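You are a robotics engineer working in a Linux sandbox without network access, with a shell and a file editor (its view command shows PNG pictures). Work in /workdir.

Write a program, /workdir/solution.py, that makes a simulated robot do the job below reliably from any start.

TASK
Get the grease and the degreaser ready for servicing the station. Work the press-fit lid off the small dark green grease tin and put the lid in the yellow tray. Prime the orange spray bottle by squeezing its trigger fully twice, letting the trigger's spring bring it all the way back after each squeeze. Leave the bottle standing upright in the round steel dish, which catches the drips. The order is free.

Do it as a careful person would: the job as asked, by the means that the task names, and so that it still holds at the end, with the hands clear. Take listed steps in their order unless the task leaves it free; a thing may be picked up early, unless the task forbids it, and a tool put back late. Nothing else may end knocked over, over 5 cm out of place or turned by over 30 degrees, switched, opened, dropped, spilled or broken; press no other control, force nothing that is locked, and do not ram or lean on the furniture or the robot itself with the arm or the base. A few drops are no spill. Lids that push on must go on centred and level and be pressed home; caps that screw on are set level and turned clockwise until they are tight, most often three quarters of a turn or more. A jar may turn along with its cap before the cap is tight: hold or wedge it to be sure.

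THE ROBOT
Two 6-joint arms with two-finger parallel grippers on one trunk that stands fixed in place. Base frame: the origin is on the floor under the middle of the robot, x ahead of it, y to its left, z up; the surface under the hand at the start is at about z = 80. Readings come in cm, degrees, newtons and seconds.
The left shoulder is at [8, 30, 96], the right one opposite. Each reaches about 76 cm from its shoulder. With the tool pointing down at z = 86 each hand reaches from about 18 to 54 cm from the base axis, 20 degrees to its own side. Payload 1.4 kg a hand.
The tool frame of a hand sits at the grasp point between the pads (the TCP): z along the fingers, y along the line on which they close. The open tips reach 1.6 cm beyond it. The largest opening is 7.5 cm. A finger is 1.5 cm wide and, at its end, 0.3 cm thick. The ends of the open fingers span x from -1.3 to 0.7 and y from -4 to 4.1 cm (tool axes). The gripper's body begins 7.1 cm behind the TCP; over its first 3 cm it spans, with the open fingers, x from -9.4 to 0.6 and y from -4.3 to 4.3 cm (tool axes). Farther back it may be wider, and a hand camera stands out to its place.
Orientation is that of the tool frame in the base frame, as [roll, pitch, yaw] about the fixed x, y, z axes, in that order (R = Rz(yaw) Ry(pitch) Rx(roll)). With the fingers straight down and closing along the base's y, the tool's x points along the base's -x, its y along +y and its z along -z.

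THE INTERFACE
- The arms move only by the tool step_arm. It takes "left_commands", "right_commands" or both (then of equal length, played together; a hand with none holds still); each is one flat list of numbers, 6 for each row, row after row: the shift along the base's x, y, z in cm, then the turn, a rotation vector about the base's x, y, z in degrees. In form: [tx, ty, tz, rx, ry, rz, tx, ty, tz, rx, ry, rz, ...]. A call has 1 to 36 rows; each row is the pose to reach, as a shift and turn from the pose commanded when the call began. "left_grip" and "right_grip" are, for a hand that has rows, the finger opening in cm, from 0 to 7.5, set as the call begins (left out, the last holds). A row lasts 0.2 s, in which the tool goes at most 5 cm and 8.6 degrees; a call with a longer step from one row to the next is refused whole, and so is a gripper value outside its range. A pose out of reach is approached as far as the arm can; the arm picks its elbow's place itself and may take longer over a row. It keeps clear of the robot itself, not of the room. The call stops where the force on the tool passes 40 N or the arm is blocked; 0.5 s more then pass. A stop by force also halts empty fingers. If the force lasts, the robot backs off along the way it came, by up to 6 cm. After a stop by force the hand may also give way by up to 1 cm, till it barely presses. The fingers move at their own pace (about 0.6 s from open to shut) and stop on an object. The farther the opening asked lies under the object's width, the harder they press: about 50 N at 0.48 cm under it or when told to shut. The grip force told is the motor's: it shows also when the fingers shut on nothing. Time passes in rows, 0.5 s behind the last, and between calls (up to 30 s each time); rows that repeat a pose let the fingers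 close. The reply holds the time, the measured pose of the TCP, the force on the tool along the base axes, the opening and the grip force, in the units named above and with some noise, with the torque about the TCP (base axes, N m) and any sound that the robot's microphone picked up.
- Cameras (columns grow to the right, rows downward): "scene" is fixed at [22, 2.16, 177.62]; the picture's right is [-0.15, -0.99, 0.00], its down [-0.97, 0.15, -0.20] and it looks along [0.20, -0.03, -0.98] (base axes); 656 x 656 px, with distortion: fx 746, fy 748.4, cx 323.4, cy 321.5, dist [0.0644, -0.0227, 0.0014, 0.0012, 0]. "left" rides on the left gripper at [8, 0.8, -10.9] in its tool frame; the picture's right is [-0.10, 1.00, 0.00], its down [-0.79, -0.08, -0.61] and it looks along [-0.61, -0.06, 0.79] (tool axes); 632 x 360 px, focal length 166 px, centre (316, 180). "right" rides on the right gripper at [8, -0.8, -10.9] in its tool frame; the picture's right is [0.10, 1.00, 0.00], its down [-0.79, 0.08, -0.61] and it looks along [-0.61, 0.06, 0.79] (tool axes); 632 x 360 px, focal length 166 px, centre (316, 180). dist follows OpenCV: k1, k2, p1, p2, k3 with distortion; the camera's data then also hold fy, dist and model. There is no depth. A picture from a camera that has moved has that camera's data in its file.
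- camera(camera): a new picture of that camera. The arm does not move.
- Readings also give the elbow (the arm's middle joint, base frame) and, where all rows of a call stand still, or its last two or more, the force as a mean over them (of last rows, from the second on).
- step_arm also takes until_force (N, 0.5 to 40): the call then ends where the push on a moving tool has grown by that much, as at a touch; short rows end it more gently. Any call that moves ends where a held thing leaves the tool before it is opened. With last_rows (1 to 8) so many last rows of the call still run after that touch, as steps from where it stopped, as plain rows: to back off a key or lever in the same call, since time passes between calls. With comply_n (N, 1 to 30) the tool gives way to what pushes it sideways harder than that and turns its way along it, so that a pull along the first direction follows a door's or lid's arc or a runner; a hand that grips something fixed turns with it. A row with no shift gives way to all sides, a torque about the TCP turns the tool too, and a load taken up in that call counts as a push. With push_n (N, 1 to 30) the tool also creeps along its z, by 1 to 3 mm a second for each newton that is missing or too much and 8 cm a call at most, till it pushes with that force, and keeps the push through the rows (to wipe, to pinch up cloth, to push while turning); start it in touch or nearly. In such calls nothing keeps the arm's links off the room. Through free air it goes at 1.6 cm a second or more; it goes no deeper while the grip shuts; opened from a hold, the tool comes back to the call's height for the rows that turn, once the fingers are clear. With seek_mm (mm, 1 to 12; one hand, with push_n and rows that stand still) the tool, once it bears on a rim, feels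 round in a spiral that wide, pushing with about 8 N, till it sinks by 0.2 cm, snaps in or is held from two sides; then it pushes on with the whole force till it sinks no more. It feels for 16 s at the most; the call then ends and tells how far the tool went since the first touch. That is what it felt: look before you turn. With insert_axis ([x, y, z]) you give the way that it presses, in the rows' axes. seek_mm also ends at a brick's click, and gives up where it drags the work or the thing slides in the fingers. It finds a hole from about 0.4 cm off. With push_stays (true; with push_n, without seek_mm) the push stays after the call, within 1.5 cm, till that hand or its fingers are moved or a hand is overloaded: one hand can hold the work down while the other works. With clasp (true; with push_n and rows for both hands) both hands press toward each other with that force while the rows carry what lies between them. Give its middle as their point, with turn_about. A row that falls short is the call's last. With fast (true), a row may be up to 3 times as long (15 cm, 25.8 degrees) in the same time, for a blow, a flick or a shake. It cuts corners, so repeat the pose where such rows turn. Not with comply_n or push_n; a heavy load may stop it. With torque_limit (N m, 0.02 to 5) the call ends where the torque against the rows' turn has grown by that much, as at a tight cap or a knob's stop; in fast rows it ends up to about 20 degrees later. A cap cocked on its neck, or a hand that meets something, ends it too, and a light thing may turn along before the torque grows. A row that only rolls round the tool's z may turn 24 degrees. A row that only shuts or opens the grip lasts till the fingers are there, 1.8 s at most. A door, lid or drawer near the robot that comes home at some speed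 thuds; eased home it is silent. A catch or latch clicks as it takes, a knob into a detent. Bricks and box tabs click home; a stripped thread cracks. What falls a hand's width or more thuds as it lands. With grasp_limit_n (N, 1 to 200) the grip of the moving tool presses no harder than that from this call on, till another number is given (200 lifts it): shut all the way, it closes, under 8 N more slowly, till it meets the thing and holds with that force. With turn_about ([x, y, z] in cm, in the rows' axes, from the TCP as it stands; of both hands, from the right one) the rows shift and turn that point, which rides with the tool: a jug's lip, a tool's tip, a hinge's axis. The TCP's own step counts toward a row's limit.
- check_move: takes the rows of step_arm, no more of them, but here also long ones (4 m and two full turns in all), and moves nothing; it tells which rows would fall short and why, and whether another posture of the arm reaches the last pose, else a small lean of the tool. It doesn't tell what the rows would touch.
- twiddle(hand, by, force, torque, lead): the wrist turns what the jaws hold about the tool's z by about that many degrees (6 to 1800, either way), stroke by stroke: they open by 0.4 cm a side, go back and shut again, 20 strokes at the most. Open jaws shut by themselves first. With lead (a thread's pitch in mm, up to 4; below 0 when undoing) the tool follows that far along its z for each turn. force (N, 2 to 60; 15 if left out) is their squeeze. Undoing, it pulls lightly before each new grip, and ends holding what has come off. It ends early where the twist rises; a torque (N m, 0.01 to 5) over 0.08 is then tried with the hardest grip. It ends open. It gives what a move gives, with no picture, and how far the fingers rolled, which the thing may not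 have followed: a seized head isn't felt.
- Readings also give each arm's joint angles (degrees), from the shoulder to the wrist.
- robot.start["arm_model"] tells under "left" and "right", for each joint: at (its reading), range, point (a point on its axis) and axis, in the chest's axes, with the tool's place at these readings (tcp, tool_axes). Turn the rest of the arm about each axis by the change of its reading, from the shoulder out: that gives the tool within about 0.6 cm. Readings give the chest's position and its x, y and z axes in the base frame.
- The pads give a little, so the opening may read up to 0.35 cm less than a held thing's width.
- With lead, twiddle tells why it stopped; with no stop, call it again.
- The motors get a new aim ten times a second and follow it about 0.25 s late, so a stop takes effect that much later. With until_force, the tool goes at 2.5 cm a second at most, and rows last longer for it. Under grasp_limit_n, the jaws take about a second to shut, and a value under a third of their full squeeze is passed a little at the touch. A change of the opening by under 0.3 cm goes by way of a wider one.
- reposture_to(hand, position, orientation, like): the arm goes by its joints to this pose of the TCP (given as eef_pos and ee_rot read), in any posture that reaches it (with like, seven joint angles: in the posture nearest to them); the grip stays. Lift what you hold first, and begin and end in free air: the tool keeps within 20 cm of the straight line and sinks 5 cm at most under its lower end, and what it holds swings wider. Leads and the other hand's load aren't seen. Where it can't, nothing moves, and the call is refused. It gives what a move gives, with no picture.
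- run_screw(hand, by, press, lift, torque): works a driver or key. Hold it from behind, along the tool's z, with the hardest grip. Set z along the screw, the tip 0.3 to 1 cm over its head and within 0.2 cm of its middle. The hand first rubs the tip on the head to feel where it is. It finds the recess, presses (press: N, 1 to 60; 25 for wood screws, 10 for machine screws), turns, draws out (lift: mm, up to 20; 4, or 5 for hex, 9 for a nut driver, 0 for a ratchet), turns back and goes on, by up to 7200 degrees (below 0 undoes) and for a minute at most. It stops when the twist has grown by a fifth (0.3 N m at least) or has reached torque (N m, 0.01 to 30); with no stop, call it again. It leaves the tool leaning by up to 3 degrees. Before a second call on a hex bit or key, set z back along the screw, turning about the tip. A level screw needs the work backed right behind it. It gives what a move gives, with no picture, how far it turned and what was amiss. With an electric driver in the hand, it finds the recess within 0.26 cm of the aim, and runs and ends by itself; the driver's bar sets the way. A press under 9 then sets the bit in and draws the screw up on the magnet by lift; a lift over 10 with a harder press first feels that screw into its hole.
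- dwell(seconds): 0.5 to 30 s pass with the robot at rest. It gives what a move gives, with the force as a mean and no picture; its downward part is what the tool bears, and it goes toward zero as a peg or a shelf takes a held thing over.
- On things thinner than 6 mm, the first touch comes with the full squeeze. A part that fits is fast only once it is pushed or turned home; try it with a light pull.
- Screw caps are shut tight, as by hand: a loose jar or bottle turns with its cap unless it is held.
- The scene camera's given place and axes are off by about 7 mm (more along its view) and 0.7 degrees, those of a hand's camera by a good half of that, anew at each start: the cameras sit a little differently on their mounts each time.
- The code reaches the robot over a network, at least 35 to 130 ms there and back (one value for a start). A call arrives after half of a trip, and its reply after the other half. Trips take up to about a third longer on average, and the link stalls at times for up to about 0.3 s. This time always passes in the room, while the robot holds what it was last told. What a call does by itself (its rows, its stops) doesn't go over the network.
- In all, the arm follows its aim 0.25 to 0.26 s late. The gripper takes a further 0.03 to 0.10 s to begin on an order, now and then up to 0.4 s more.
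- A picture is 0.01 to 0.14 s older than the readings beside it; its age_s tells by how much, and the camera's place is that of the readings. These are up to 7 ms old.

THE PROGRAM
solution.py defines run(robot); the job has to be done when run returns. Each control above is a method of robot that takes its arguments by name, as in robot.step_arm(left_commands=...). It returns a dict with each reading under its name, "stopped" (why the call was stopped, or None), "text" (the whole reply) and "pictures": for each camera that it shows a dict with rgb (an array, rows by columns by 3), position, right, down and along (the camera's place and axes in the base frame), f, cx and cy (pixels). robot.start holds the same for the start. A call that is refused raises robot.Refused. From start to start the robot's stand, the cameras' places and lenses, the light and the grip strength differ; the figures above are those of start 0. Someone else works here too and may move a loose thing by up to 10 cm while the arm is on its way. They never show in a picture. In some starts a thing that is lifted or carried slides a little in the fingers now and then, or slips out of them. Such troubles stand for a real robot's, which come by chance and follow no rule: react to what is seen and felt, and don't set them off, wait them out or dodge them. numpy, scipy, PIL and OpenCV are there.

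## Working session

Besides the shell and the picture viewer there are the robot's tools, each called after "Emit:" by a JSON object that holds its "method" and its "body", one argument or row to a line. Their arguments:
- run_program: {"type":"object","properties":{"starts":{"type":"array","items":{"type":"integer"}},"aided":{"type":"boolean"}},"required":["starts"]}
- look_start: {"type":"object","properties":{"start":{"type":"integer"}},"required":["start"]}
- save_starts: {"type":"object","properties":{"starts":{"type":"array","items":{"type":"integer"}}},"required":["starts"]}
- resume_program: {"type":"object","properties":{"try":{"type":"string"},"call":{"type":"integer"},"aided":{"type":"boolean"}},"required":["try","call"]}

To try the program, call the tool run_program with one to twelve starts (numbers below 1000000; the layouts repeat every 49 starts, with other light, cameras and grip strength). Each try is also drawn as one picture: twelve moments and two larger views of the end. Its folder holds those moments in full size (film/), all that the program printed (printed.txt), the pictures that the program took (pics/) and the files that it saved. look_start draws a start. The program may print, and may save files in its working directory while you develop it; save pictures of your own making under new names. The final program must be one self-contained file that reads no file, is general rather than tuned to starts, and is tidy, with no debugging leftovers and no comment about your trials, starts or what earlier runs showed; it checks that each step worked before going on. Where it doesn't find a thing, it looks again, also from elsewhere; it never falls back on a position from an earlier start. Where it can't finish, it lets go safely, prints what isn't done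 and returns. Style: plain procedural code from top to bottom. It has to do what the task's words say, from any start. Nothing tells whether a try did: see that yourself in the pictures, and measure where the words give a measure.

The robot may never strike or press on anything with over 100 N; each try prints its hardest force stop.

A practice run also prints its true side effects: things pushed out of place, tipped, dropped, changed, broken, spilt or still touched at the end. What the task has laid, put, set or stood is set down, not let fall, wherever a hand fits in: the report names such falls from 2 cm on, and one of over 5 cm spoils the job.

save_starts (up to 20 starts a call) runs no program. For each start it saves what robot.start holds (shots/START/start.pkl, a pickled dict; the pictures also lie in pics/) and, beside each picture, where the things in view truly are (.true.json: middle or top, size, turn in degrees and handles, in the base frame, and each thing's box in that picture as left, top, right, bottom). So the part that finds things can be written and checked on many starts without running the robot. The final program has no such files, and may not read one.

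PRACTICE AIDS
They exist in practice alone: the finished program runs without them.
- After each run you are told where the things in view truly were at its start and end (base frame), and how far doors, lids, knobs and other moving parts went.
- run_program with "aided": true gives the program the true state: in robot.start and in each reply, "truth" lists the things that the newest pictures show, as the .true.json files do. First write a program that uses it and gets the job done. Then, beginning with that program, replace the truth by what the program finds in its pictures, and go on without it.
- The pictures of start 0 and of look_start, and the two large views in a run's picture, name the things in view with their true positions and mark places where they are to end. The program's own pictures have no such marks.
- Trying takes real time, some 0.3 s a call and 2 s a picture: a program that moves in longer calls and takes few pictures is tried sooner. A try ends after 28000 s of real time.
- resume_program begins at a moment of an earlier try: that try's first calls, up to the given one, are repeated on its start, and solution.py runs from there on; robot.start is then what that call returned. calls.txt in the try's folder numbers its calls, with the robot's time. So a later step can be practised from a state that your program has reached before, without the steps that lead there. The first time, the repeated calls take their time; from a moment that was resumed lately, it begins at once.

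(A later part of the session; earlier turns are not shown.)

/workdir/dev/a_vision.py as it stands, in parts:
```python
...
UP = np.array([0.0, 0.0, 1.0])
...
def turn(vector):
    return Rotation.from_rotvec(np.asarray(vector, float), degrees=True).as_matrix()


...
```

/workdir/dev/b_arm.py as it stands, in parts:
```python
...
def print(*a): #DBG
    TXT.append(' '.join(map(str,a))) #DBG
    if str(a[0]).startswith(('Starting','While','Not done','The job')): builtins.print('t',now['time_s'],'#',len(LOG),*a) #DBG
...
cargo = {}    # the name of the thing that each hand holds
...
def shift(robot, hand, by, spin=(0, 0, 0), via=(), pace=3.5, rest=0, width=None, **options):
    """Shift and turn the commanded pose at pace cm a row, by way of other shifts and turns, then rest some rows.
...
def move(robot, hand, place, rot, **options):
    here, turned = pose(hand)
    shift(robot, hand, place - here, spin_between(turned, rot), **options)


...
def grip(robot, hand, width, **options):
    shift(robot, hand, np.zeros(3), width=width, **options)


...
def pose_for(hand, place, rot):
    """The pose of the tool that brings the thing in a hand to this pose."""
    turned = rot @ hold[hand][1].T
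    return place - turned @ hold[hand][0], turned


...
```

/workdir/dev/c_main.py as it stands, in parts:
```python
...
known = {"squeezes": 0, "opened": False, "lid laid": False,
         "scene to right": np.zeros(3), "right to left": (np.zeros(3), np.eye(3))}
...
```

```bash
cd /workdir/dev; cat b_arm.py
```

```text
# Arms and hand cameras

import pickle #DBG
np.set_printoptions(precision=2,suppress=True,linewidth=200) #DBG
LOG=[] #DBG
import builtins; TXT=[] #DBG
def print(*a): #DBG
    TXT.append(' '.join(map(str,a))) #DBG
    if str(a[0]).startswith(('Starting','While','Not done','The job')): builtins.print('t',now['time_s'],'#',len(LOG),*a) #DBG
def dump(robot=None): #DBG
    if robot: look(robot,'scene'); show('left'); show('right'); print(*[(n,truth(n)) for n in('degreaser bottle','grease tin','grease tin lid')]) #DBG
    pickle.dump(LOG,open('log.pkl','wb')); open('dbg.txt','w').write('\n'.join(TXT)) #DBG
def show(h,tag=''): #DBG
    r=now; print(f"{tag:10s}",h[0],'t',r['time_s'],'p',r[h+'_eef_pos'],'F',r[h+'_force'],'w',r[h+'_gripper_width'],r[h+'_grip_force'],'q',np.round(np.array(r[h+'_joint angles'])[[0,1,3,4,5,6]]).astype(int).tolist(),r['stopped'] or '',[l for l in r['text'].split('\n') if not l.startswith(('left_','right_','chest','time_s')) and 'joints allow' not in l] or '') #DBG
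def truth(name): #DBG
    for x in now.get('truth') or []: #DBG
        if x['name']==name: return [x.get(k) for k in('centre','yaw','tilt','now') if k in x] #DBG
    return '' #DBG
now = {}      # the latest readings
aims = {}     # each hand's commanded pose
mounts = {}   # each hand camera's place and axes in its tool frame
cargo = {}    # the name of the thing that each hand holds
hold = {}     # that thing's pose in the tool frame


class Trouble(Exception):
    """A step did not work."""


def pose(hand):
    return (np.array(now[hand + "_eef_pos"], float),
            Rotation.from_euler("xyz", now[hand + "_ee_rot"], degrees=True).as_matrix())


def opening(hand):
    return now[hand + "_gripper_width"]


def facing(heading, tilt):
    """Tool axes with the fingers swung up from straight down by tilt, towards heading, closing level."""
    return turn([0, 0, heading]) @ turn([0, -tilt, 0]) @ np.diag([-1.0, 1.0, -1.0])


def spin_between(old, new):
    return Rotation.from_matrix(new @ old.T).as_rotvec(degrees=True)


def shifted(start, row):
    return start[0] + row[:3], turn(row[3:]) @ start[1]


def shift(robot, hand, by, spin=(0, 0, 0), via=(), pace=3.5, rest=0, width=None, **options):
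    """Shift and turn the commanded pose at pace cm a row, by way of other shifts and turns, then rest some rows.

    Tells whether the arm got through every row.
    """
    rows, commanded, measured = [np.zeros(6)], aims[hand], pose(hand)
    for stop in [*via, np.r_[by, spin]]:
        leg = stop - rows[-1]
        count = max(np.linalg.norm(leg[:3]) / pace, np.linalg.norm(leg[3:]) / min(7, 3 * pace))
        count = int(np.clip(np.ceil(count), 1, (36 - rest) // (len(via) + 1)))
        rows += list(np.linspace(rows[-1], stop, count + 1)[1:])
    options[hand + "_commands"] = np.ravel(rows[1:] + rest * rows[-1:]).tolist()
    if width is not None:
        options[hand + "_grip"] = float(width)
    now.update(robot.step_arm(**options))
    if 'reach' in now['text'] or 'heard' in now['text'] or now['stopped']: show(hand,'note') #DBG
    short, loaded = re.search(r"out of reach.*?row (\d+)", now["text"]), cargo.get(hand) == "bottle"
    sagged = loaded and re.search(r"row (\d+).*blocked", now["stopped"] or "")
    if sagged:  # the command has fallen back to where the trailing tool was
        aims[hand] = shifted(measured, rows[:int(sagged[1]) + 1][-1])
    elif now["stopped"] or short and not loaded:
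        aims[hand] = pose(hand)
    else:
        aims[hand] = shifted(commanded, rows[:int(short[1]) if short else None][-1])
    print('mv',hand[0],now['time_s'],'n',count,'by',np.array(by,float),np.round(spin,1),'lag',lag(hand).round(1),'p',pose(hand)[0],'q',np.round(np.array(now[hand+'_joint angles'])[[0,1,3,4,5,6]],1).tolist(),'w',opening(hand)) #DBG
    lost = [f"the {cargo.pop(name)} slipped out of the {name} hand" for name in list(cargo) if opening(name) < 1.2]
    if lost or now["stopped"] and not sagged:
        raise Trouble(" and ".join(lost) or now["stopped"])
    return not short and not sagged


def move(robot, hand, place, rot, **options):
    here, turned = pose(hand)
    shift(robot, hand, place - here, spin_between(turned, rot), **options)


def settle(robot, hand, place, rot, within=0.15, **options):
    """Move, then make up for what friction and sag have left."""
    for _ in range(4):
        move(robot, hand, place, rot, **options)
        if np.linalg.norm(pose(hand)[0] - place) < within:
            break
    if np.linalg.norm(pose(hand)[0] - place) > within+.3: print('   settle',hand,pose(hand)[0]-place,spin_between(pose(hand)[1],rot)) #DBG


def lag(hand):
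    """How far the commanded pose lies from the measured one, as a shift and a turn."""
    place, rot = pose(hand)
    return np.r_[aims[hand][0] - place, spin_between(rot, aims[hand][1])]


def grip(robot, hand, width, **options):
    shift(robot, hand, np.zeros(3), width=width, **options)


def withdraw(robot, hand, by):
    """Draw the fingers straight back, at first in short corrected steps so that the wrist does not lag."""
    place, rot = pose(hand)
    for back in (0.6, 1.3, 2.1, 3, 4, by):
        move(robot, hand, place - back * rot[:, 2], rot, pace=2)


def note_hold(hand, thing, place, rot):
    here, turned = pose(hand)
    cargo[hand], hold[hand] = thing, (turned.T @ (place - here), turned.T @ rot)


def carried(hand):
    """The pose of the thing in a hand."""
    here, turned = pose(hand)
    return here + turned @ hold[hand][0], turned @ hold[hand][1]


def pose_for(hand, place, rot):
    """The pose of the tool that brings the thing in a hand to this pose."""
    turned = rot @ hold[hand][1].T
    return place - turned @ hold[hand][0], turned


def release(robot, hand, *widths):
    cargo.pop(hand, None)
    for width in widths:
        grip(robot, hand, width)


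def blades(hand):
    """The two fingers as convex bodies in the base frame."""
    place, rot = pose(hand)
    corners = np.array([[0.6, 0, 1.6], [-0.7, 0, 1.6], [0.6, 0.25, 1.6], [0.6, 0, -6.5], [0.6, 2.6, -5],
                        [-7, 0, -6.5], [-7, 2.6, -6.5]]) + [0, opening(hand) / 2, 0]
    return [corners * [1, side, 1] @ rot.T + place for side in (-1, 1)]


def finger_edges(width):
    """Points on the fingers' outline in the tool frame, with the directions along it and out of it."""
    lines = [((0.6, 0.32, 1.2), (0.6, 0.70, -0.92), 10, 1), ((0.6, 0.80, -1.25), (0.6, 2.21, -4.6), 14, 1),
             ((-0.84, 0.03, 1.41), (-2.1, 0.01, -0.3), 7, -1), ((-2.44, 0.03, -0.7), (-4.14, 0.13, -2.7), 7, -1)]
    rows = []
    for side in (-1, 1):
        for first, last, count, way in lines:
            first, last = (np.array([x, side * (width / 2 + y), z]) for x, y, z in (first, last))
            rows += [[point, last - first, [0, side * way, 0]] for point in np.linspace(first, last, count)]
        rows += [[[0.6, side * (width / 2 + y), 1.6], [0, 1, 0], [0, 0, 1]] for y in (0.06, 0.1, 0.14)]
    return np.array(rows).transpose(1, 0, 2)


def calibrate(hand, picture):
    """Find from the fingers' outline where the hand's camera sits on its mount; tells whether that worked."""
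    place, rot = pose(hand)
    cam = dict(picture, position=rot.T @ (picture["position"] - place),
               **{axis: rot.T @ picture[axis] for axis in ("right", "down", "along")})
    value = blur(cam["rgb"], 0.7).max(2)
    dark = value < 1.5 * np.median(value[280:320, 270:360]) + 12
    points, along, out = finger_edges(opening(hand))
    pixels = project(cam, points)
    normals = (project(cam, points + 0.01 * along) - pixels)[:, ::-1] * [1, -1]
    outward = np.sign((normals * (project(cam, points + 0.1 * out) - pixels)).sum(1))
    normals *= (outward / np.linalg.norm(normals, axis=1))[:, None]
    shifts = grid((1.4, 1.4, 1.4), 0.15)
    tried, soft = project(cam, points + shifts[:, None]), blur(dark, 1)
    error = shifts[(sample(soft, tried - 2 * normals) - sample(soft, tried + 2 * normals)).mean(1).argmax()]
    for reach in (3, 2):
        pixels = project(cam, points + error)
        offsets = mask_edges(cam, dark, pixels, normals, reach)
        hit, edges = np.isfinite(offsets), pixels + normals * offsets[:, None]
        error = least_squares(lambda e: np.r_[((project(cam, points + e) - edges) * normals).sum(1)[hit], e / 2],
                              error, loss="cauchy", f_scale=0.5).x
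    mounts[hand] = dict(cam, position=cam["position"] - error)
    print('calib',hand,error,'%.2f'%hit.mean()) #DBG
    return hit.mean() > 0.7


def look(robot, name):
    reply = robot.camera(camera=name)
    cam = reply["pictures"][name]
    if 'truth' in reply: now['truth']=reply['truth'] #DBG
    if name != "scene":
        (place, rot), mount = pose(name), mounts[name]
        cam = dict(cam, position=place + rot @ mount["position"],
                   **{axis: rot @ mount[axis] for axis in ("right", "down", "along")})
    LOG.append((name,{k:v for k,v in cam.items() if k!='rgb'},{k:v for k,v in now.items() if k not in('pictures','arm_model')},cam['rgb'])) #DBG
    return cam
```

```bash
cd /workdir/dev; cat a_vision.py
```

```text
"""Prime the spray bottle in the steel dish, and put the grease tin's lid in the yellow tray.

The scene camera finds things roughly. Each hand then closes in by its own camera, fitting a model of
the thing to the picture. Lengths are in cm and angles in degrees; a pose is a place and a 3 x 3 turn.
"""
import re

import cv2
import numpy as np
from scipy.optimize import least_squares
from scipy.spatial.transform import Rotation

BENCH = 80.0
UP = np.array([0.0, 0.0, 1.0])


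# Shapes

def turn(vector):
    return Rotation.from_rotvec(np.asarray(vector, float), degrees=True).as_matrix()


def ring(z, radius, other=None, squareness=2.0):
    angle = np.linspace(0, 2 * np.pi, 32, endpoint=False)
    c, s = np.cos(angle), np.sin(angle)
    size = (np.abs(c) ** squareness + np.abs(s) ** squareness) ** (-1 / squareness)
    return np.c_[radius * c * size, (other or radius) * s * size, np.full(32, z)]


def solid(*rings):
    return np.vstack([ring(*sizes) for sizes in rings])


def slab(profile, half_width):
    return np.array([[x, y, z] for x, z in profile for y in (-half_width, half_width)], float)


def grid(half, step):
    axes = [np.arange(-int(size / step), int(size / step) + 1) * step for size in half]
    return np.stack(np.meshgrid(*axes, indexing="ij"), -1).reshape(-1, len(half))


# Each model is a list of convex parts, with its origin under its middle. The bottle sprays along its x.
BOTTLE = [solid((0.1, 3.8, 2.25, 2.55), (0.6, 4.11, 2.6, 2.55), (7.8, 4.11, 2.6, 2.55),
                (8.65, 3.88, 2.35, 2.55), (14.0, 1.31)),
          solid((13.8, 1.31), (16.6, 1.31)),
          solid((16.4, 1.6), (18.25, 1.6)),
          solid((18.0, 0.95), (20.0, 0.95)),
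          slab([(4.4, 20.77), (5.75, 20.77), (5.75, 22.16), (4.4, 22.16)], 0.75),
          slab([(3.2, 20.3), (3.9, 20.3), (4.65, 17.45), (3.95, 17.45)], 0.55),
          slab([(4.65, 17.45), (3.95, 17.45), (3.73, 15.55), (4.33, 15.55)], 0.55)]
WHITE_HEAD = [slab([(-1.5, 19.8), (1.3, 19.8), (4.4, 20.5), (4.4, 22.5), (-1.5, 22.5)], 1.2),
              slab([(-1.5, 19.8), (-1.5, 22.5), (-2.8, 22), (-3.9, 19.2), (-3.2, 18.9)], 1.2)]
LID_SEAT = 4.3
LID = [solid((0, 2.35), (0.9, 2.35))]
OPEN_TIN = [solid((0, 2.25), (5, 2.25))]
TIN = OPEN_TIN + [LID[0] + LID_SEAT * UP]
FALLEN_TIN = [solid((-2.6, 2.3), (2.6, 2.3)) @ turn([0, 90, 0]).T + 2.3 * UP]
TRAY = [slab([(-5.6, 0), (5.6, 0), (5.6, 1.2), (-5.6, 1.2)], 5.6)]
GREASE = [solid((4.3, 2.05), (4.5, 2.05))]
TRAY_FLOOR, TRAY_WALL, DISH_FLOOR = 0.35, 5.5, 1.4

# Round things as two circles, each with its height and radius.
DISH_RINGS = (4.2, 7.4), (0.2, 6.2)
LID_RINGS = (0.9, 2.3), (0.3, 2.3)


# Pictures

def project(cam, points):
    rel = np.asarray(points, float) - cam["position"]
    depth = np.maximum(rel @ cam["along"], 0.5)
    x, y = rel @ cam["right"] / depth, rel @ cam["down"] / depth
    if "dist" in cam:
        k1, k2, p1, p2, k3 = cam["dist"]
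        r2 = np.minimum(x * x + y * y, 1.0)
        gain = 1 + r2 * (k1 + r2 * (k2 + r2 * k3))
        x, y = (x * gain + 2 * p1 * x * y + p2 * (r2 + 2 * x * x),
                y * gain + 2 * p2 * x * y + p1 * (r2 + 2 * y * y))
    return np.stack([x * cam["f"] + cam["cx"] - 0.5, y * cam.get("fy", cam["f"]) + cam["cy"] - 0.5], -1)


def on_level(cam, pixel, z):
    """The point at height z that a pixel shows."""
    point = np.array([45.0, 0.0, z])
    for _ in range(8):
        at = project(cam, point + np.array([[0, 0, 0], [1, 0, 0], [0, 1, 0]]))
        point[:2] += np.clip(np.linalg.lstsq((at[1:] - at[0]).T, pixel - at[0], rcond=None)[0], -25, 25)
    return point


def sample(image, pixels):
    return cv2.remap(image, pixels[..., 0].astype("f4"), pixels[..., 1].astype("f4"), cv2.INTER_LINEAR)


def blur(image, sigma):
    return cv2.GaussianBlur(image.astype("f4"), (0, 0), sigma)


def colour_mask(cam, name):
    rgb = blur(cam["rgb"], 0.7)
    grey = rgb[::4, ::4].reshape(-1, 3)
    grey = grey[(grey.min(1) > 0.7 * grey.max(1)) & (grey.max(1) < 245) & (grey.max(1) > 40)]
    rgb /= np.median(grey / grey.mean(1, keepdims=True), axis=0)
    hue, saturation, value = cv2.split(cv2.cvtColor(rgb / 255, cv2.COLOR_RGB2HSV))
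    if name == "orange":
        return (hue > 10) & (hue < (44 if "dist" in cam else 41)) & (saturation > 0.4) & (value > 0.2)
    if name == "tan":
        return (hue > 30) & (hue < 62) & (saturation > 0.1) & (saturation < 0.5) & (value > 0.35)
    if name == "yellow":
        return (hue > 41) & (hue < 65) & (saturation > 0.4) & (value > 0.2)
    if name == "blue":
        return (hue > 190) & (hue < 250) & (saturation > 0.3) & (value > 0.3)
    return (hue > 80) & (hue < 165) & (saturation * value > 0.018) & (saturation > 0.06)


def fine_detail(cam):
    """The picture's lightness without soft shadows."""
    grey = np.log(cam["rgb"].mean(2) + 20)
    return blur(grey - blur(grey, 3), 0.6)


def edge_field(image):
    """The direction across the edges as the cosine and sine of twice its angle, faded where they are weak."""
    gx, gy = cv2.Sobel(image, -1, 1, 0) / 8, cv2.Sobel(image, -1, 0, 1) / 8
    xx, yy, xy = (blur(product, 0.8) for product in (gx * gx, gy * gy, gx * gy))
    return np.dstack([xx - yy, 2 * xy]) / (xx + yy + 0.02 ** 2)[..., None]


def mask_edges(cam, mask, pixels, normals, reach):
    """Distance along each normal to the nearest place where the mask ends (NaN where it does not)."""
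    steps = np.arange(-reach - 2, reach + 2.01, 0.5)
    inside = sample(mask.astype("f4"), pixels[:, None] + steps[:, None] * normals[:, None]) > 0.5
    ends = inside[:, 3:-5] & inside[:, 1:-7] & ~inside[:, 4:-4] & ~inside[:, 7:-1]
    middles = steps[3:-5] + 0.25
    fine = middles[np.argmin(np.where(ends, np.abs(middles), 99), 1), None] + np.arange(-2.25, 2.3, 0.5)
    colours = sample(cam["rgb"].astype("f4"), pixels[:, None] + fine[..., None] * normals[:, None])
    change = np.linalg.norm(np.diff(colours, axis=1), axis=2) ** 2 + 1e-6
    return np.where(ends.any(1), (change * (fine[:, 1:] - 0.25)).sum(1) / change.sum(1), np.nan)


def dark_edges(light, pixels, normals, reach):
    """Distance along each normal to a sharp edge nearby, by preference from dark to light (NaN if none)."""
    steps = np.arange(-reach - 1, reach + 1.01, 0.5)
    track, beside = pixels[:, None] + steps[:, None] * normals[:, None], normals[:, None, ::-1] * [1, -1]
    colours = sum(sample(light, track + offset * beside) for offset in (-1.5, 0, 1.5)) / 3
    rise = colours[:, 2:] - colours[:, :-2]
    change = np.linalg.norm(rise, axis=2) * np.where(rise.sum(2) > 0, 1, 0.3)
    before, at, after, steps = change[:, :-2], change[:, 1:-1], change[:, 2:], steps[2:-2]
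    worth = ((at >= before) & (at > after) & (at > 0.05)) * np.sqrt(at) * np.exp(-(steps / reach) ** 2)
    best = np.arange(len(pixels)), worth.argmax(1)
    fine = 0.25 * (after - before)[best] / np.maximum((2 * at - before - after)[best], 1e-6)
    return np.where(worth[best] > 0, steps[best[1]] + fine, np.nan)


def hull_of(cam, points):
    return cv2.convexHull(project(cam, points).astype("f4"))[:, 0]


def depth_inside(hull, pixels):
    """How far each pixel lies inside a convex outline (below zero outside)."""
    edge = np.roll(hull, -1, 0) - hull
    inward = np.c_[-edge[:, 1], edge[:, 0]] / (np.linalg.norm(edge, axis=1, keepdims=True) + 1e-9)
    return ((pixels[:, None] - hull) * inward).sum(2).min(1)


def outline(cam, parts, place, rot, covers=()):
    """Model points on the outline of the parts that no cover hides, their pixels and outward normals."""
    hulls = [hull_of(cam, part @ rot.T + place) for part in parts]
    covers = [hull_of(cam, cover) for cover in covers]
    height, width = cam["rgb"].shape[:2]
    found = []
    for k, part in enumerate(parts):
        pixels = project(cam, part @ rot.T + place)
        order = cv2.convexHull(pixels.astype("f4"), returnPoints=False)[:, 0]
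        after = np.roll(order, -1)
        edge = pixels[after] - pixels[order]
        length = np.linalg.norm(edge, axis=1) + 1e-9
        way = np.r_[0, np.cumsum(length)]
        marks = np.linspace(0, way[-1], int(np.clip(way[-1] / 2, 8, 2000)), endpoint=False)
        side = np.searchsorted(way, marks, "right") - 1
        share = ((marks - way[side]) / length[side])[:, None]
        points = part[order[side]] * (1 - share) + part[after[side]] * share
        normals = np.c_[edge[side, 1], -edge[side, 0]] / length[side, None]
        rows = np.c_[points, project(cam, points @ rot.T + place), normals]
        rows = rows[(rows[:, 3:5] > 3).all(1) & (rows[:, 3:5] < [width - 4, height - 4]).all(1)]
        rows = rows[::1 + len(rows) // 130]
        for hull in hulls[:k] + hulls[k + 1:]:
            rows = rows[depth_inside(hull, rows[:, 3:5] + 0.7 * rows[:, 5:]) < 0]
        for hull in covers:
            rows = rows[depth_inside(hull, rows[:, 3:5]) < -2]
        found.append(rows)
    found = np.vstack(found)
    return found[:, :3], found[:, 3:5], found[:, 5:]


def can_outline(cam, parts, place, rot, covers):
    """The outline of a cylinder, and the near rim of the end that is in view."""
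    points, pixels, normals = outline(cam, parts, place, rot, covers)
    eye = (cam["position"] - place) @ rot[:, 2]
    hull = hull_of(cam, np.vstack(parts) @ rot.T + place)
    for end, outward in ((parts[0][:32], -1), (parts[-1][-32:], 1)):
        if outward * (eye - end[0, 2]) > 0:
            rim, at, out = outline(cam, [end], place, rot, covers)
            near = depth_inside(hull, at) > 1.5
            points, pixels, normals = np.r_[points, rim[near]], np.r_[pixels, at[near]], np.r_[normals, -out[near]]
    return points, pixels, normals


def spread_along(cam, trace, place, rot):
    """Points spread along a traced outline in the base frame, their normals, and the pixels to a cm there."""
    points, _, normals = trace(place, rot)
    if len(points) == 0:
        points, normals = np.zeros((1, 3)), np.zeros((1, 2))
    pick = np.linspace(0, len(points) - 1, 90).astype(int)
    points = points[pick] @ rot.T + place
    return points, normals[pick], cam["f"] / max((points.mean(0) - cam["position"]) @ cam["along"], 5)


def search(cam, mask, trace, place, rot, half, step, margin=0.5):
    """Try a grid of shifts; gives the score and the place where the outline best parts mask from background."""
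    points, normals, scale = spread_along(cam, trace, place, rot)
    out = margin * normals @ np.array([cam["right"], cam["down"]])
    soft, shifts = blur(mask, 0.35 * step * scale), grid(half, step)[:, None]
    drop = sample(soft, project(cam, points - out + shifts)) - sample(soft, project(cam, points + out + shifts))
    return drop.mean(1).max(), place + shifts[drop.mean(1).argmax(), 0]


def fit_outline(cam, trace, measure, place, rot, middle, lean, reaches, first_turn):
    """Shift a model and turn it about its middle till it lies on the edges; gives the share that fits and its pose."""
    def moved(change):
        turned = turn(change[3:]) @ rot
        return place + change[:3] + middle * (rot - turned)[:, 2], turned

    def misfit(change, points, normals, edges, soft):
        at, turned = moved(change)
        gaps = ((project(cam, points @ turned.T + at) - edges) * normals).sum(1)
        return np.r_[soft * np.sign(gaps) * np.sqrt(np.log1p((gaps / soft) ** 2)),
                     change[:3] / 2, 1.5 * change[3:] / lean]

    change = np.r_[0, 0, 0, first_turn].astype(float)
    for reach in reaches:
        points, pixels, normals = trace(*moved(change))
        offsets = measure(pixels, normals, reach) if len(points) else np.zeros(0)
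        hit = np.isfinite(offsets)
        if hit.sum() < 12:
            return 0.0, place, rot
        edges = pixels + normals * offsets[:, None]
        result = least_squares(misfit, change, x_scale=[1, 1, 1, 5, 5, 5], max_nfev=15,
                               args=(points[hit], normals[hit], edges[hit], reach / 4))
        change = result.x
    return np.exp(-(result.fun[:-6] / 0.7) ** 2).sum() / len(hit), *moved(change)


def best_within(fits, place, half):
    """The best of the fits that have not strayed far from the searched box."""
    near = [fit for fit in fits if (np.abs(fit[1] - place) < np.add(half, 1.5)).all()]
    return max(near, key=lambda fit: fit[0], default=(0.0, *fits[0][1:]))


def fit_coloured(cam, colour, parts, place, rot, half, covers, own=(), yaws=(0,)):
    """Fit a model to a patch of colour near its expected pose; own parts of another colour hide it.

    The model keeps its turn about the vertical unless there are several yaws to start from.
    """
    mask = colour_mask(cam, colour)

    def trace(at, turned):
        return outline(cam, parts, at, turned, covers + [part @ turned.T + at for part in own])

    def measure(pixels, normals, reach):
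        return mask_edges(cam, mask, pixels, normals, reach)

    _, rough = search(cam, mask, trace, place, rot, half, 0.5)
    middle, lean, fits = np.vstack(parts)[:, 2].mean(), np.array([5, 5, 5 if len(yaws) > 1 else 0.05]), []
    for yaw in yaws:
        fit = 0.0, rough, rot @ turn(yaw * UP)
        for _ in range(3):
            fit = fit_outline(cam, trace, measure, *fit[1:], middle, lean, (12, 8, 5, 3, 2), np.zeros(3))
        fits.append(fit)
    return best_within(fits, place, half)


def fit_can(cam, parts, place, rot, half, lean, covers, own=()):
    """Fit the tin or its lid by edges, because the glossy faces lose their colour when seen at a slant."""
    light = np.log(blur(cam["rgb"], 0.6) + 20)
    likeness = 0.5 * colour_mask(cam, "green") - light[..., 1] / 0.7
    field = edge_field(fine_detail(cam))

    def trace(at, turned):
        return can_outline(cam, parts, at, turned, covers + [part @ turned.T + at for part in own])

    def measure(pixels, normals, reach):
        return dark_edges(light, pixels, normals, reach)

    def likely_places(near, size, step, count):
        points, normals, scale = spread_along(cam, trace, near, rot)
        shifts = grid([size] * 3, step)
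        at, out = project(cam, points + shifts[:, None]), 0.6 * step * scale * normals
        doubled = np.c_[normals[:, 0] ** 2 - normals[:, 1] ** 2, 2 * normals.prod(1)]
        soft = blur(likeness, 0.3 * step * scale)
        score = ((sample(blur(field, 0.3 * step * scale), at) * doubled).sum(2)
                 + 0.5 * np.clip(sample(soft, at - out) - sample(soft, at + out), -0.3, 1)).mean(1)
        for _ in range(count):
            yield near + shifts[score.argmax()]
            score[np.abs(at - at[score.argmax()]).mean((1, 2)) < 0.4 * scale] = -9

    fits = [fit_outline(cam, trace, measure, fine, rot, parts[0][:, 2].mean(), lean, (5, 3, 2, 2), way * cam["right"])
            for rough in likely_places(place, half, 0.5, 3) for fine in likely_places(rough, 0.75, 0.25, 1)
            for way in (0, -1.4 * lean, 1.4 * lean)]
    return best_within(fits, place, half)


def best_match(cam, mask, parts, place, yaws, half, own=(), lowest=0):
    """The (score, place, yaw) at which the outline of an upright model, above its lowest part, fits a mask best."""
    def trace(at, turned):
        points, pixels, normals = outline(cam, parts, at, turned, [part @ turned.T + at for part in own])
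        high = points[:, 2] >= lowest
        found = [(points[high], pixels[high], normals[high])]
        if own:
            points, pixels, normals = outline(cam, own, at, turned)
            across = np.max([depth_inside(hull_of(cam, part @ turned.T + at), pixels + 2 * normals)
                             for part in parts], axis=0) > 2
            found.append((points[across], pixels[across], -normals[across]))
        return [np.vstack(arrays) for arrays in zip(*found)]

    for step, margin in ((0.5, 0.5), (0.2, 0.3 if own else 0.5)):
        matches = [search(cam, mask, trace, place, turn(yaw * UP), (half, half, 0), step, margin) + (yaw,)
                   for yaw in yaws]
        score, place, yaw = max(matches, key=lambda match: match[0])
        half, yaws = 0.8, yaw + np.arange(-10, 11, 2) if len(yaws) > 1 else yaws
    return score, place, yaw


def find_coloured(cam, colour, parts, yaws=(0,), own=(), lowest=0, floor=0):
    """The (score, place, yaw) of each patch of a colour like the model, standing on the bench or a floor above it."""
    mask = cv2.morphologyEx(colour_mask(cam, colour).astype("u1"), cv2.MORPH_CLOSE, np.ones((5, 5), "u1"))
    finds = []
    _, _, stats, middles = cv2.connectedComponentsWithStats(mask)
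    for area, middle in zip(stats[1:, 4], middles[1:]):
        place = on_level(cam, middle, BENCH + floor + parts[0][:, 2].mean() + lowest / 2)
        place[2] = BENCH + floor
        size = cv2.contourArea(hull_of(cam, parts[0] + place))
        if 0.3 * size < area < 2.5 * size and 25 < place[0] < 75 and abs(place[1]) < 48:
            finds.append(best_match(cam, mask, parts, place, yaws, 4, own, lowest))
    return finds


def find_round(cam, circles, near, within, hidden=False):
    """The place on the bench where these circles run best along the picture's edges, as (score, place, yaw)."""
    x, y = np.meshgrid(20 + np.arange(256) / 4, -56 + np.arange(448) / 4, indexing="ij")
    down, across = np.mgrid[-34:35, -34:35] / 4
    radius, angle = np.hypot(down, across), 2 * np.arctan2(down, across)
    fine, score = fine_detail(cam), 0
    clear = cv2.erode(np.ones_like(fine) - hidden, np.ones((7, 7), "u1"))
    for height, size in circles:
        pixels = project(cam, np.dstack([x, y, np.full_like(x, BENCH + height)]))
        field = edge_field(sample(fine, pixels)) * sample(clear, pixels)[..., None]
        band = np.exp(-((radius - size) / 0.2) ** 2)
        for part, wave in zip(cv2.split(field), (np.cos(angle), np.sin(angle))):
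            score += cv2.filter2D(part, -1, band * wave / band.sum()) / 2
    score *= np.hypot(x - near[0], y - near[1]) < within
    best = np.unravel_index(score.argmax(), score.shape)
    return score[best], np.array([x[best], y[best], BENCH]), 0.0
```

```bash
cd /workdir/dev; grep -n "def prime_bottle" c_main.py; sed -n 205,250p c_main.py; cat short.sh crop.py kin.py t_fall.py; diff c_main_049.py c_main.py | head -150
```

```text
258:def prime_bottle(robot):
        release(robot, "right", width)
        place, rot = centre_on_bottle(robot, place, rot, COLLAR)
    withdraw(robot, "right", 10)


def dish_has_moved(robot):
    """Look for the dish, which the arm may partly hide, and follow it if it clearly shows at another place."""
    cam = look(robot, "scene")
    value = blur(cam["rgb"], 0.7).max(2)
    hand_or_bottle = (value < 0.5 * np.percentile(value, 75)) | colour_mask(cam, "orange")
    stays = find_round(cam, DISH_RINGS, known["dish"], 1)
    moved = find_round(cam, DISH_RINGS, known["dish"], 13, hand_or_bottle)
    print('watch %.2f %.2f'%(stays[0],moved[0]),moved[1],truth('steel parts dish')) #DBG
    if moved[0] < max(0.28, stays[0] + 0.06):
        return False
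    known["dish"] = moved[1]
    return True


def hover_over_dish(robot, rot):
    """Carry the bottle over the dish, checking that the dish stays put; gives the place on its floor to stand it."""
    lead = -0.8 * rot[:, 0] * [1, 1, 0]  # squeezing draws the bottle back by this
    for _ in range(3):
        goal = known["dish"] + known["scene to right"] + lead
        heave_bottle(robot, goal + CARRY_HEIGHT * UP, rot)
        if not dish_has_moved(robot):
            break
    return goal + DISH_FLOOR * UP


def stand_bottle_in_dish(robot):
    known["dish"], _ = survey(robot, "dish")
    spot, rot = survey(robot, "bottle")
    if apart(spot, known["dish"]) < 3.5:
        return True
    place, rot = reach_bottle(robot, spot, rot, COLLAR, 4.2)
    grip(robot, "right", 0, grasp_limit_n=40, rest=5)
    show('right','grip') #DBG
    if not 2.3 < opening("right") < 3.7:
        raise Trouble("the fingers missed the bottle's collar")
    known["bottle"], known["empty lag"] = (place, rot), lag("right")
    note_hold("right", "bottle", place, rot)
    check_hold(robot, "right")
    for height in (1.5, 3):
        move(robot, "right", *pose_for("right", place + height * UP, rot), pace=1)
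    heave_bottle(robot, place + CARRY_HEIGHT * UP, rot)
# short.sh run : compact view of dbg.txt
sed -E 's/ \[\[[^]]*\], -0.0\]$//; s/stopped in row.*the commanded pose.*/STOP/; s/ q \[/ q[/; s/  +/ /g' /workdir/runs/$1*/dbg.txt | grep -v "^mv" | cut -c1-${2:-190}
import sys,pickle,numpy as np,cv2,glob
exec(open('a_vision.py').read())
out=[]
for a in sys.argv[1:]:
    run,idx=a.split(':'); L=pickle.load(open(glob.glob(f'/workdir/runs/{run}/log.pkl')[0],'rb'))
    name,cam,st,rgb=L[int(idx)]
    if name=='scene':
        c=project(cam,np.array([52,13,80.])).astype(int); im=rgb[max(c[1]-100,0):c[1]+100,max(c[0]-158,0):c[0]+158]
        im=cv2.resize(im,(632,400),interpolation=cv2.INTER_CUBIC)
    else: im=np.vstack([rgb,np.zeros((40,632,3),'u1')])
    im=np.ascontiguousarray(im); cv2.putText(im,a,(5,392),0,0.6,(255,0,0),2); out.append(im)
if len(out)%2: out.append(out[0]*0)
cv2.imwrite('/workdir/z.png',np.vstack([np.hstack(out[i:i+2]) for i in range(0,len(out),2)])[...,::-1])
import numpy as np, pickle
from scipy.spatial.transform import Rotation as Rot
from scipy.optimize import least_squares
S=pickle.load(open('/workdir/shots/0/start.pkl','rb'))
M=S['arm_model']; CH=np.array([0,0,96.])
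IDX=[0,1,3,4,5,6]
def fk(side,q,links=False):
    m=M[side]; R=np.eye(3); t=np.zeros(3); pts=[]
    for k,i in enumerate(IDX):
        a=np.array(m['axis'][i]); p=np.array(m['point'][i])
        pts.append(R@p+t+CH)
        r=Rot.from_rotvec(a/np.linalg.norm(a)*np.radians(q[k]-m['at'][i])).as_matrix()
        t=t+R@(p-r@p); R=R@r
    P=R@np.array(m['tcp'])+t+CH; T=R@np.array(m['tool_axes']).T
    return (P,T,pts) if links else (P,T)
def ik(side,P,T,q0=None):
    m=M[side]; lo=np.array([m['range'][i][0] for i in IDX]); hi=np.array([m['range'][i][1] for i in IDX])
    def res(q):
        p,t=fk(side,q); return np.r_[p-P,Rot.from_matrix(t@T.T).as_rotvec()*20]
    best=None
    for s in ([q0] if q0 is not None else [[0,26,92,30,90,0],[0,26,92,30,90,90],[0,26,92,30,90,-90]]):
        r=least_squares(res,np.clip(s,lo+1,hi-1),bounds=(lo,hi),max_nfev=40)
        if best is None or r.cost<best.cost: best=r
        if best.cost<1e-4: break
    return best.x,np.sqrt(2*best.cost)
def ori(az,tilt):
    return Rot.from_euler('z',az,degrees=True).as_matrix()@Rot.from_euler('y',-tilt,degrees=True).as_matrix()@np.diag([-1,1,-1.])
if __name__=='__main__':
    np.set_printoptions(precision=1,suppress=True)
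    for side in M:
        m=M[side]; T=np.array(m['tool_axes']).T
        for i in IDX: print(side,i,T.T@(np.array(m['point'][i])-m['tcp']))
    for P in [(45.2,-4,97.5),(55.2,-4,97.5),(50,1,97.5),(45,-9,97.5),(48,-26,98.5),(58,-21,98.5),(38,-26,98.5),(35,-9,97.5)]:
        for tilt in (90,75,60):
            print(P,tilt,*ik('right',np.array(P),ori(0,tilt)))
from kin import *
np.set_printoptions(precision=0,suppress=True,linewidth=200)
exec(open('a_vision.py').read())
SH=np.array([6,30,0.])
def facing(h,t): return turn([0,0,h])@turn([0,-t,0])@np.diag([-1.,1,-1])
def bearing(p): return np.degrees(np.arctan2(*(p-SH)[1::-1]))
def ttr(p): return np.clip(20+2.2*(np.linalg.norm((p-SH)[:2])-51),20,50)
def from_above(m,rot,k=0.35):
    x0,aside,f=facing(bearing(m),ttr(m)).T
    x,y,z=(f-k*(rot[:,2]@aside)*aside)@rot
    h,t=np.degrees([np.arctan2(y,x),np.arctan2(np.hypot(x,y),-z)])
    if (rot@facing(h,t))[:,0]@x0<-0.3: h,t=h+180,-t
    return h,t
def cg(place,rot,h,t,back=0):
    tool=rot@facing(h,t); return place+4.5*rot[:,2]-(1.6-0.3+back)*tool[:,2],tool
def low(P,T):
    pts=np.array([[8,.8,-10.9],[-9.4,4.3,-7.1],[-9.4,-4.3,-7.1],[0,3,1.6],[0,-3,1.6]])@T.T+P
    return pts[0,2]-80,pts[1:3,2].min()-80,pts[3:,2].min()-80
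for m in ([48,4],[53,14],[58,9],[55,20],[62,2],[66,12],[45,10]):
    m=np.r_[m,82.3]; out=[]
    for d in range(-180,180,30):
        rot=turn((bearing(m)+d+180)*UP)@turn([0,90,0]); place=m-2.6*rot[:,2]
        h,t=from_above(m,rot); a=[ik('left',*cg(place,rot,h,t,b)) for b in (0,7.5)]
        l=low(*cg(place,rot,h,t))
        out.append(f"{d}:T{t:.0f} e{max(e for q,e in a):.1f} r{a[0][0][5]:.0f} c{l[0]:.0f},{l[1]:.0f},{l[2]:.1f}")
    print(m,round(ttr(m)),' | '.join(out))
54a55,58
>     elif thing == "fallen tin":  # only near its place, because the station has green parts of that size
>         finds = [found for found in find_coloured(cam, "green", FALLEN_TIN, range(0, 180, 15))
>                  if apart(found[1], known["tin's spot"]) < 16]
>         least = max([0.75] + [found[0] for found in find_coloured(cam, "green", TIN)])
59c63
<     print(f'find#{len(LOG)-1}',thing,*['%.2f %s %s'%f for f in finds],truth({'bottle':'degreaser bottle','tin':'grease tin','open tin':'grease tin','lid':'grease tin lid','tray':'reject tray','dish':'steel parts dish'}[thing])) #DBG
---
>     print(f'find#{len(LOG)-1}',thing,*['%.2f %s %s'%f for f in finds],truth({'bottle':'degreaser bottle','fallen tin':'grease tin','tin':'grease tin','open tin':'grease tin','lid':'grease tin lid','tray':'reject tray','dish':'steel parts dish'}[thing])) #DBG
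299c303
<     askew = 12 if thing == "lid" else 5
---
>     askew = 12 if thing == "lid" or rot[2, 2] < 0.5 else 5
327c331
<         known["left home"] = place + known.setdefault("tin's spot", spot) - spot, rot
---
>         known["left home"] = place + known["tin's spot"] - spot, rot
396c400
<     """Stand the tin that the left hand holds at its home."""
---
>     """Set the tin that the left hand holds down at its home."""
415a420,473
> def take_lying_tin(robot, thing, middle, axis, camera_side):
>     """Grip a lying tin at the end that its axis points to, with the camera beyond that end (1) or the other (-1)."""
>     _, aside, fingers = facing(bearing("left", middle), tilt_to_reach(middle)).T
>     fingers = fingers - 0.35 * (axis @ aside) * aside
>     across = np.cross(axis, fingers) / np.linalg.norm(np.cross(axis, fingers))
>     rot = np.c_[np.cross(across, axis), across, axis]
>     tilt = np.degrees(np.arctan2(fingers @ rot[:, 0], -fingers @ axis))
>     grasp = (180, -tilt, 4.4, 0.3) if camera_side > 0 else (0, tilt, 4.4, 0.3)
>     move(robot, "left", *can_grasp(middle - 2.6 * axis + 5 * UP, rot, grasp, 7.5), width=6.2)
>     take_can(robot, "left", thing, middle - 2.6 * axis, rot, grasp, 6.2)
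> 
> 
> def turn_tin_to(robot, spot, rot):
>     """Lift the tin in the left hand, turn it, and set it down with its middle over a spot on the bench."""
>     known["left home"] = spot - 2.6 * rot[:, 2] * [1, 1, 0] - (OPEN_TIN[0] @ rot[2]).min() * UP, rot
>     shift(robot, "left", 3.5 * UP, pace=1)
>     put_tin_back(robot)
> 
> 
> def stand_tin_up(robot, thing, spot, rot):
>     """Lay a fallen tin crosswise to the arm, because only so can the wrist then turn it upright."""
>     near_end = -rot[:, 0] * np.sign(rot[:, 0] @ (spot - SHOULDER["left"]))
>     take_lying_tin(robot, thing, spot + 2.3 * UP, near_end, 1)
>     place, rot = carried("left")
>     if thing == "tin":  # the lid is wider than the body
>         by_its_top = opening("left") > 4.47
>     else:
>         cam = look(robot, "left")
>         grease = project(cam, ring(4.5, 0.8) @ rot.T + place)[None]
>         by_its_top = sample(colour_mask(cam, "tan").astype("f4"), grease).mean() > 0.4
>         print('tan',sample(colour_mask(cam, "tan").astype("f4"), grease).mean(),sample(cam["rgb"].astype("f4"), grease).mean(1)) #DBG
>     print('top?',by_its_top,opening('left'),truth('grease tin'),truth('grease tin lid'),rot[:,2]) #DBG
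>     home = place + 2.6 * rot[:, 2] - 2.3 * UP + known["tin's spot"] - spot
>     ahead = turn(bearing("left", home) * UP)
>     crosswise = max([ahead @ turn([0, -tilt_to_reach(home), 0]) @ turn(side * UP) @ turn([0, 90, 0])
>                      for side in (-90, 90)], key=lambda turned: turned[:, 2] @ near_end)
>     turn_tin_to(robot, home, crosswise)
>     take_lying_tin(robot, thing, home + 2.3 * UP, crosswise[:, 2] * (1 if by_its_top else -1), -1)
>     turn_tin_to(robot, home, ahead @ turn([0, 12, 0]))  # more upright, the camera would meet the bench
> 
> 
> def locate_tin(robot, thing):
>     """Find the tin standing, after standing it up if it has fallen over."""
>     if "tin's spot" in known:
>         cam = look(robot, "scene")
>         fallen = not find(cam, "open tin") and find(cam, "fallen tin")
>         if fallen:
>             stand_tin_up(robot, thing, *fallen)
>     spot, rot = survey(robot, thing)
>     if "left home" not in known:
>         known["tin's spot"] = spot
>     return spot, rot
> 
> 
421c479
<     spot, _ = survey(robot, "tin")
---
>     spot, _ = locate_tin(robot, "tin")
460c518
<         known["open tin"] = survey(robot, "open tin")
---
>         known["open tin"] = locate_tin(robot, "open tin")
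479,480c537,538
<         spot, _ = survey(robot, "open tin")
<         if apart(spot, known.setdefault("tin's spot", spot)) < 3:
---
>         spot, _ = locate_tin(robot, "open tin")
>         if apart(spot, known["tin's spot"]) < 3:
```

```bash
cd /workdir/dev; sed -n 280,312p c_main.py; ls /workdir/runs | tail -30; cat /workdir/runs/049_start133/printed.txt | head; cat /workdir/runs/049_start133/calls.txt | sed -n 110,135p | cut -c1-200
```

```text
# The tin

# A grasp on the tin or the lid: heading and tilt in its frame, the tips' height, and how far they pass its axis.
BY_THE_BODY = 90, 96, 1.3, 0.5
TOP_GRIP = 3.95
HAND_OVER_WIDTH = 6.0  # opened wider, the left fingers would touch the right hand


def by_the_top(height=TOP_GRIP):
    return 0, known["tilt"], height, 0


def can_grasp(place, rot, grasp, back=0):
    heading, tilt, height, depth = grasp
    tool = rot @ facing(heading, tilt)
    return place + height * rot[:, 2] - (1.6 - depth + back) * tool[:, 2], tool


def take_can(robot, hand, thing, place, rot, grasp, width, needed=True):
    """Close in on the tin or the lid in stages, checking by camera at each, and grip it."""
    settle(robot, hand, *can_grasp(place, rot, grasp, 7.5), within=1, width=width)
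    askew = 12 if thing == "lid" or rot[2, 2] < 0.5 else 5
    place, _ = see(robot, hand, thing, place, rot, 3.5, askew, needed)
    for back, within, half, lean in ((4.5, 0.6, 1.5, askew), (2, 0.35, 1, 2), (0, 0.3, 1, 2)):
        for _ in range(4):
            settle(robot, hand, *can_grasp(place, rot, grasp, back), pace=1)
            place, rot = see(robot, hand, thing, place, rot, half, lean, needed)
            if np.linalg.norm(can_grasp(place, rot, grasp, back)[0] - pose(hand)[0]) < within:
                break
    if thing == "lid":  # it is so low that the fingertips have to rest on what it lies on
        shift(robot, hand, -(grasp[2] + 0.4) * UP, pace=0.5)
047_start129
047_start130
047_start131
047_start4
047_start9
048_start106
048_start115
048_start120
048_start127
048_start131
048_start28
049_start132
049_start133
049_start134
049_start135
049_start136
049_start137
049_start138
049_start139
049_start140
049_start141
049_start142
049_start143
050_start133
050_start134
051_start134
052_start134
053_start133
054_start133
055_start133
Starting a step anew: the tin slipped out of the left hand
Starting a step anew: the tin was not found
Starting a step anew: the tin was not found
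Starting a step anew: the tin was not found
Starting a step anew: the tin was not found
Starting a step anew: the tin was not found
Starting a step anew: the tin was not found
Starting a step anew: the tin was not found
Starting a step anew: the tin was not found
Starting a step anew: the tin was not found
110 131.0 s camera
111 132.7 s step_arm
112 133.7 s step_arm
113 134.6 s step_arm
114 135.5 s step_arm
115 135.6 s camera
116 139.2 s step_arm
117 139.4 s camera
118 141.2 s step_arm
119 142.0 s step_arm
120 145.0 s step_arm
121 145.9 s step_arm
122 146.9 s step_arm
123 147.7 s step_arm
124 148.5 s step_arm
125 149.3 s step_arm
126 150.2 s step_arm
127 151.5 s step_arm
128 153.6 s step_arm
129 154.4 s step_arm
130 155.3 s step_arm
131 156.1 s step_arm
132 157.1 s step_arm
133 157.9 s step_arm
134 158.8 s step_arm
135 160.0 s step_arm
```

```bash
cd /workdir/dev; cat > fall_test.sh <<'EOF'
# fall_test.sh tin|"open tin" : practice build that skips the trigger and lets the tin go at a slant, to test standing it up
cat a_vision.py b_arm.py c_main.py > ../solution.py
cat >> ../solution.py <<F
STEPS=STEPS[:1]+STEPS[2:]
_carry=carry
def carry(robot, hand, place, rot, **k):
    if 'dropped' not in known and cargo[hand]=="$1":
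        known['dropped']=1
        g=np.random.default_rng(int(robot.start['left_eef_pos'][0]*1000)+${2:-0})
        home,r0=known['left home']; a=g.uniform(60,240)
        way=turn(a*UP)[:,0]
        print('drop towards',a)
        shift(robot,'left',3*UP)
        move(robot,'left',*pose_for('left',home+[g.uniform(-3,1),g.uniform(-2,3),5.0],turn(50*np.cross(UP,way))@r0),pace=1.5)
        grip(robot,'left',6.5); shift(robot,'left',5*UP); grip(robot,'left',0,rest=4)
    _carry(robot,hand,place,rot,**k)
F
EOF
sed -i "s/grip(robot,'left',6.5); shift/cargo_=cargo.pop('left'); grip(robot,'left',6.5); cargo['left']=cargo_; shift/" fall_test.sh; sh fall_test.sh tin; python -c "import ast;ast.parse(open('/workdir/solution.py').read())"
```

```text
(no output)
```

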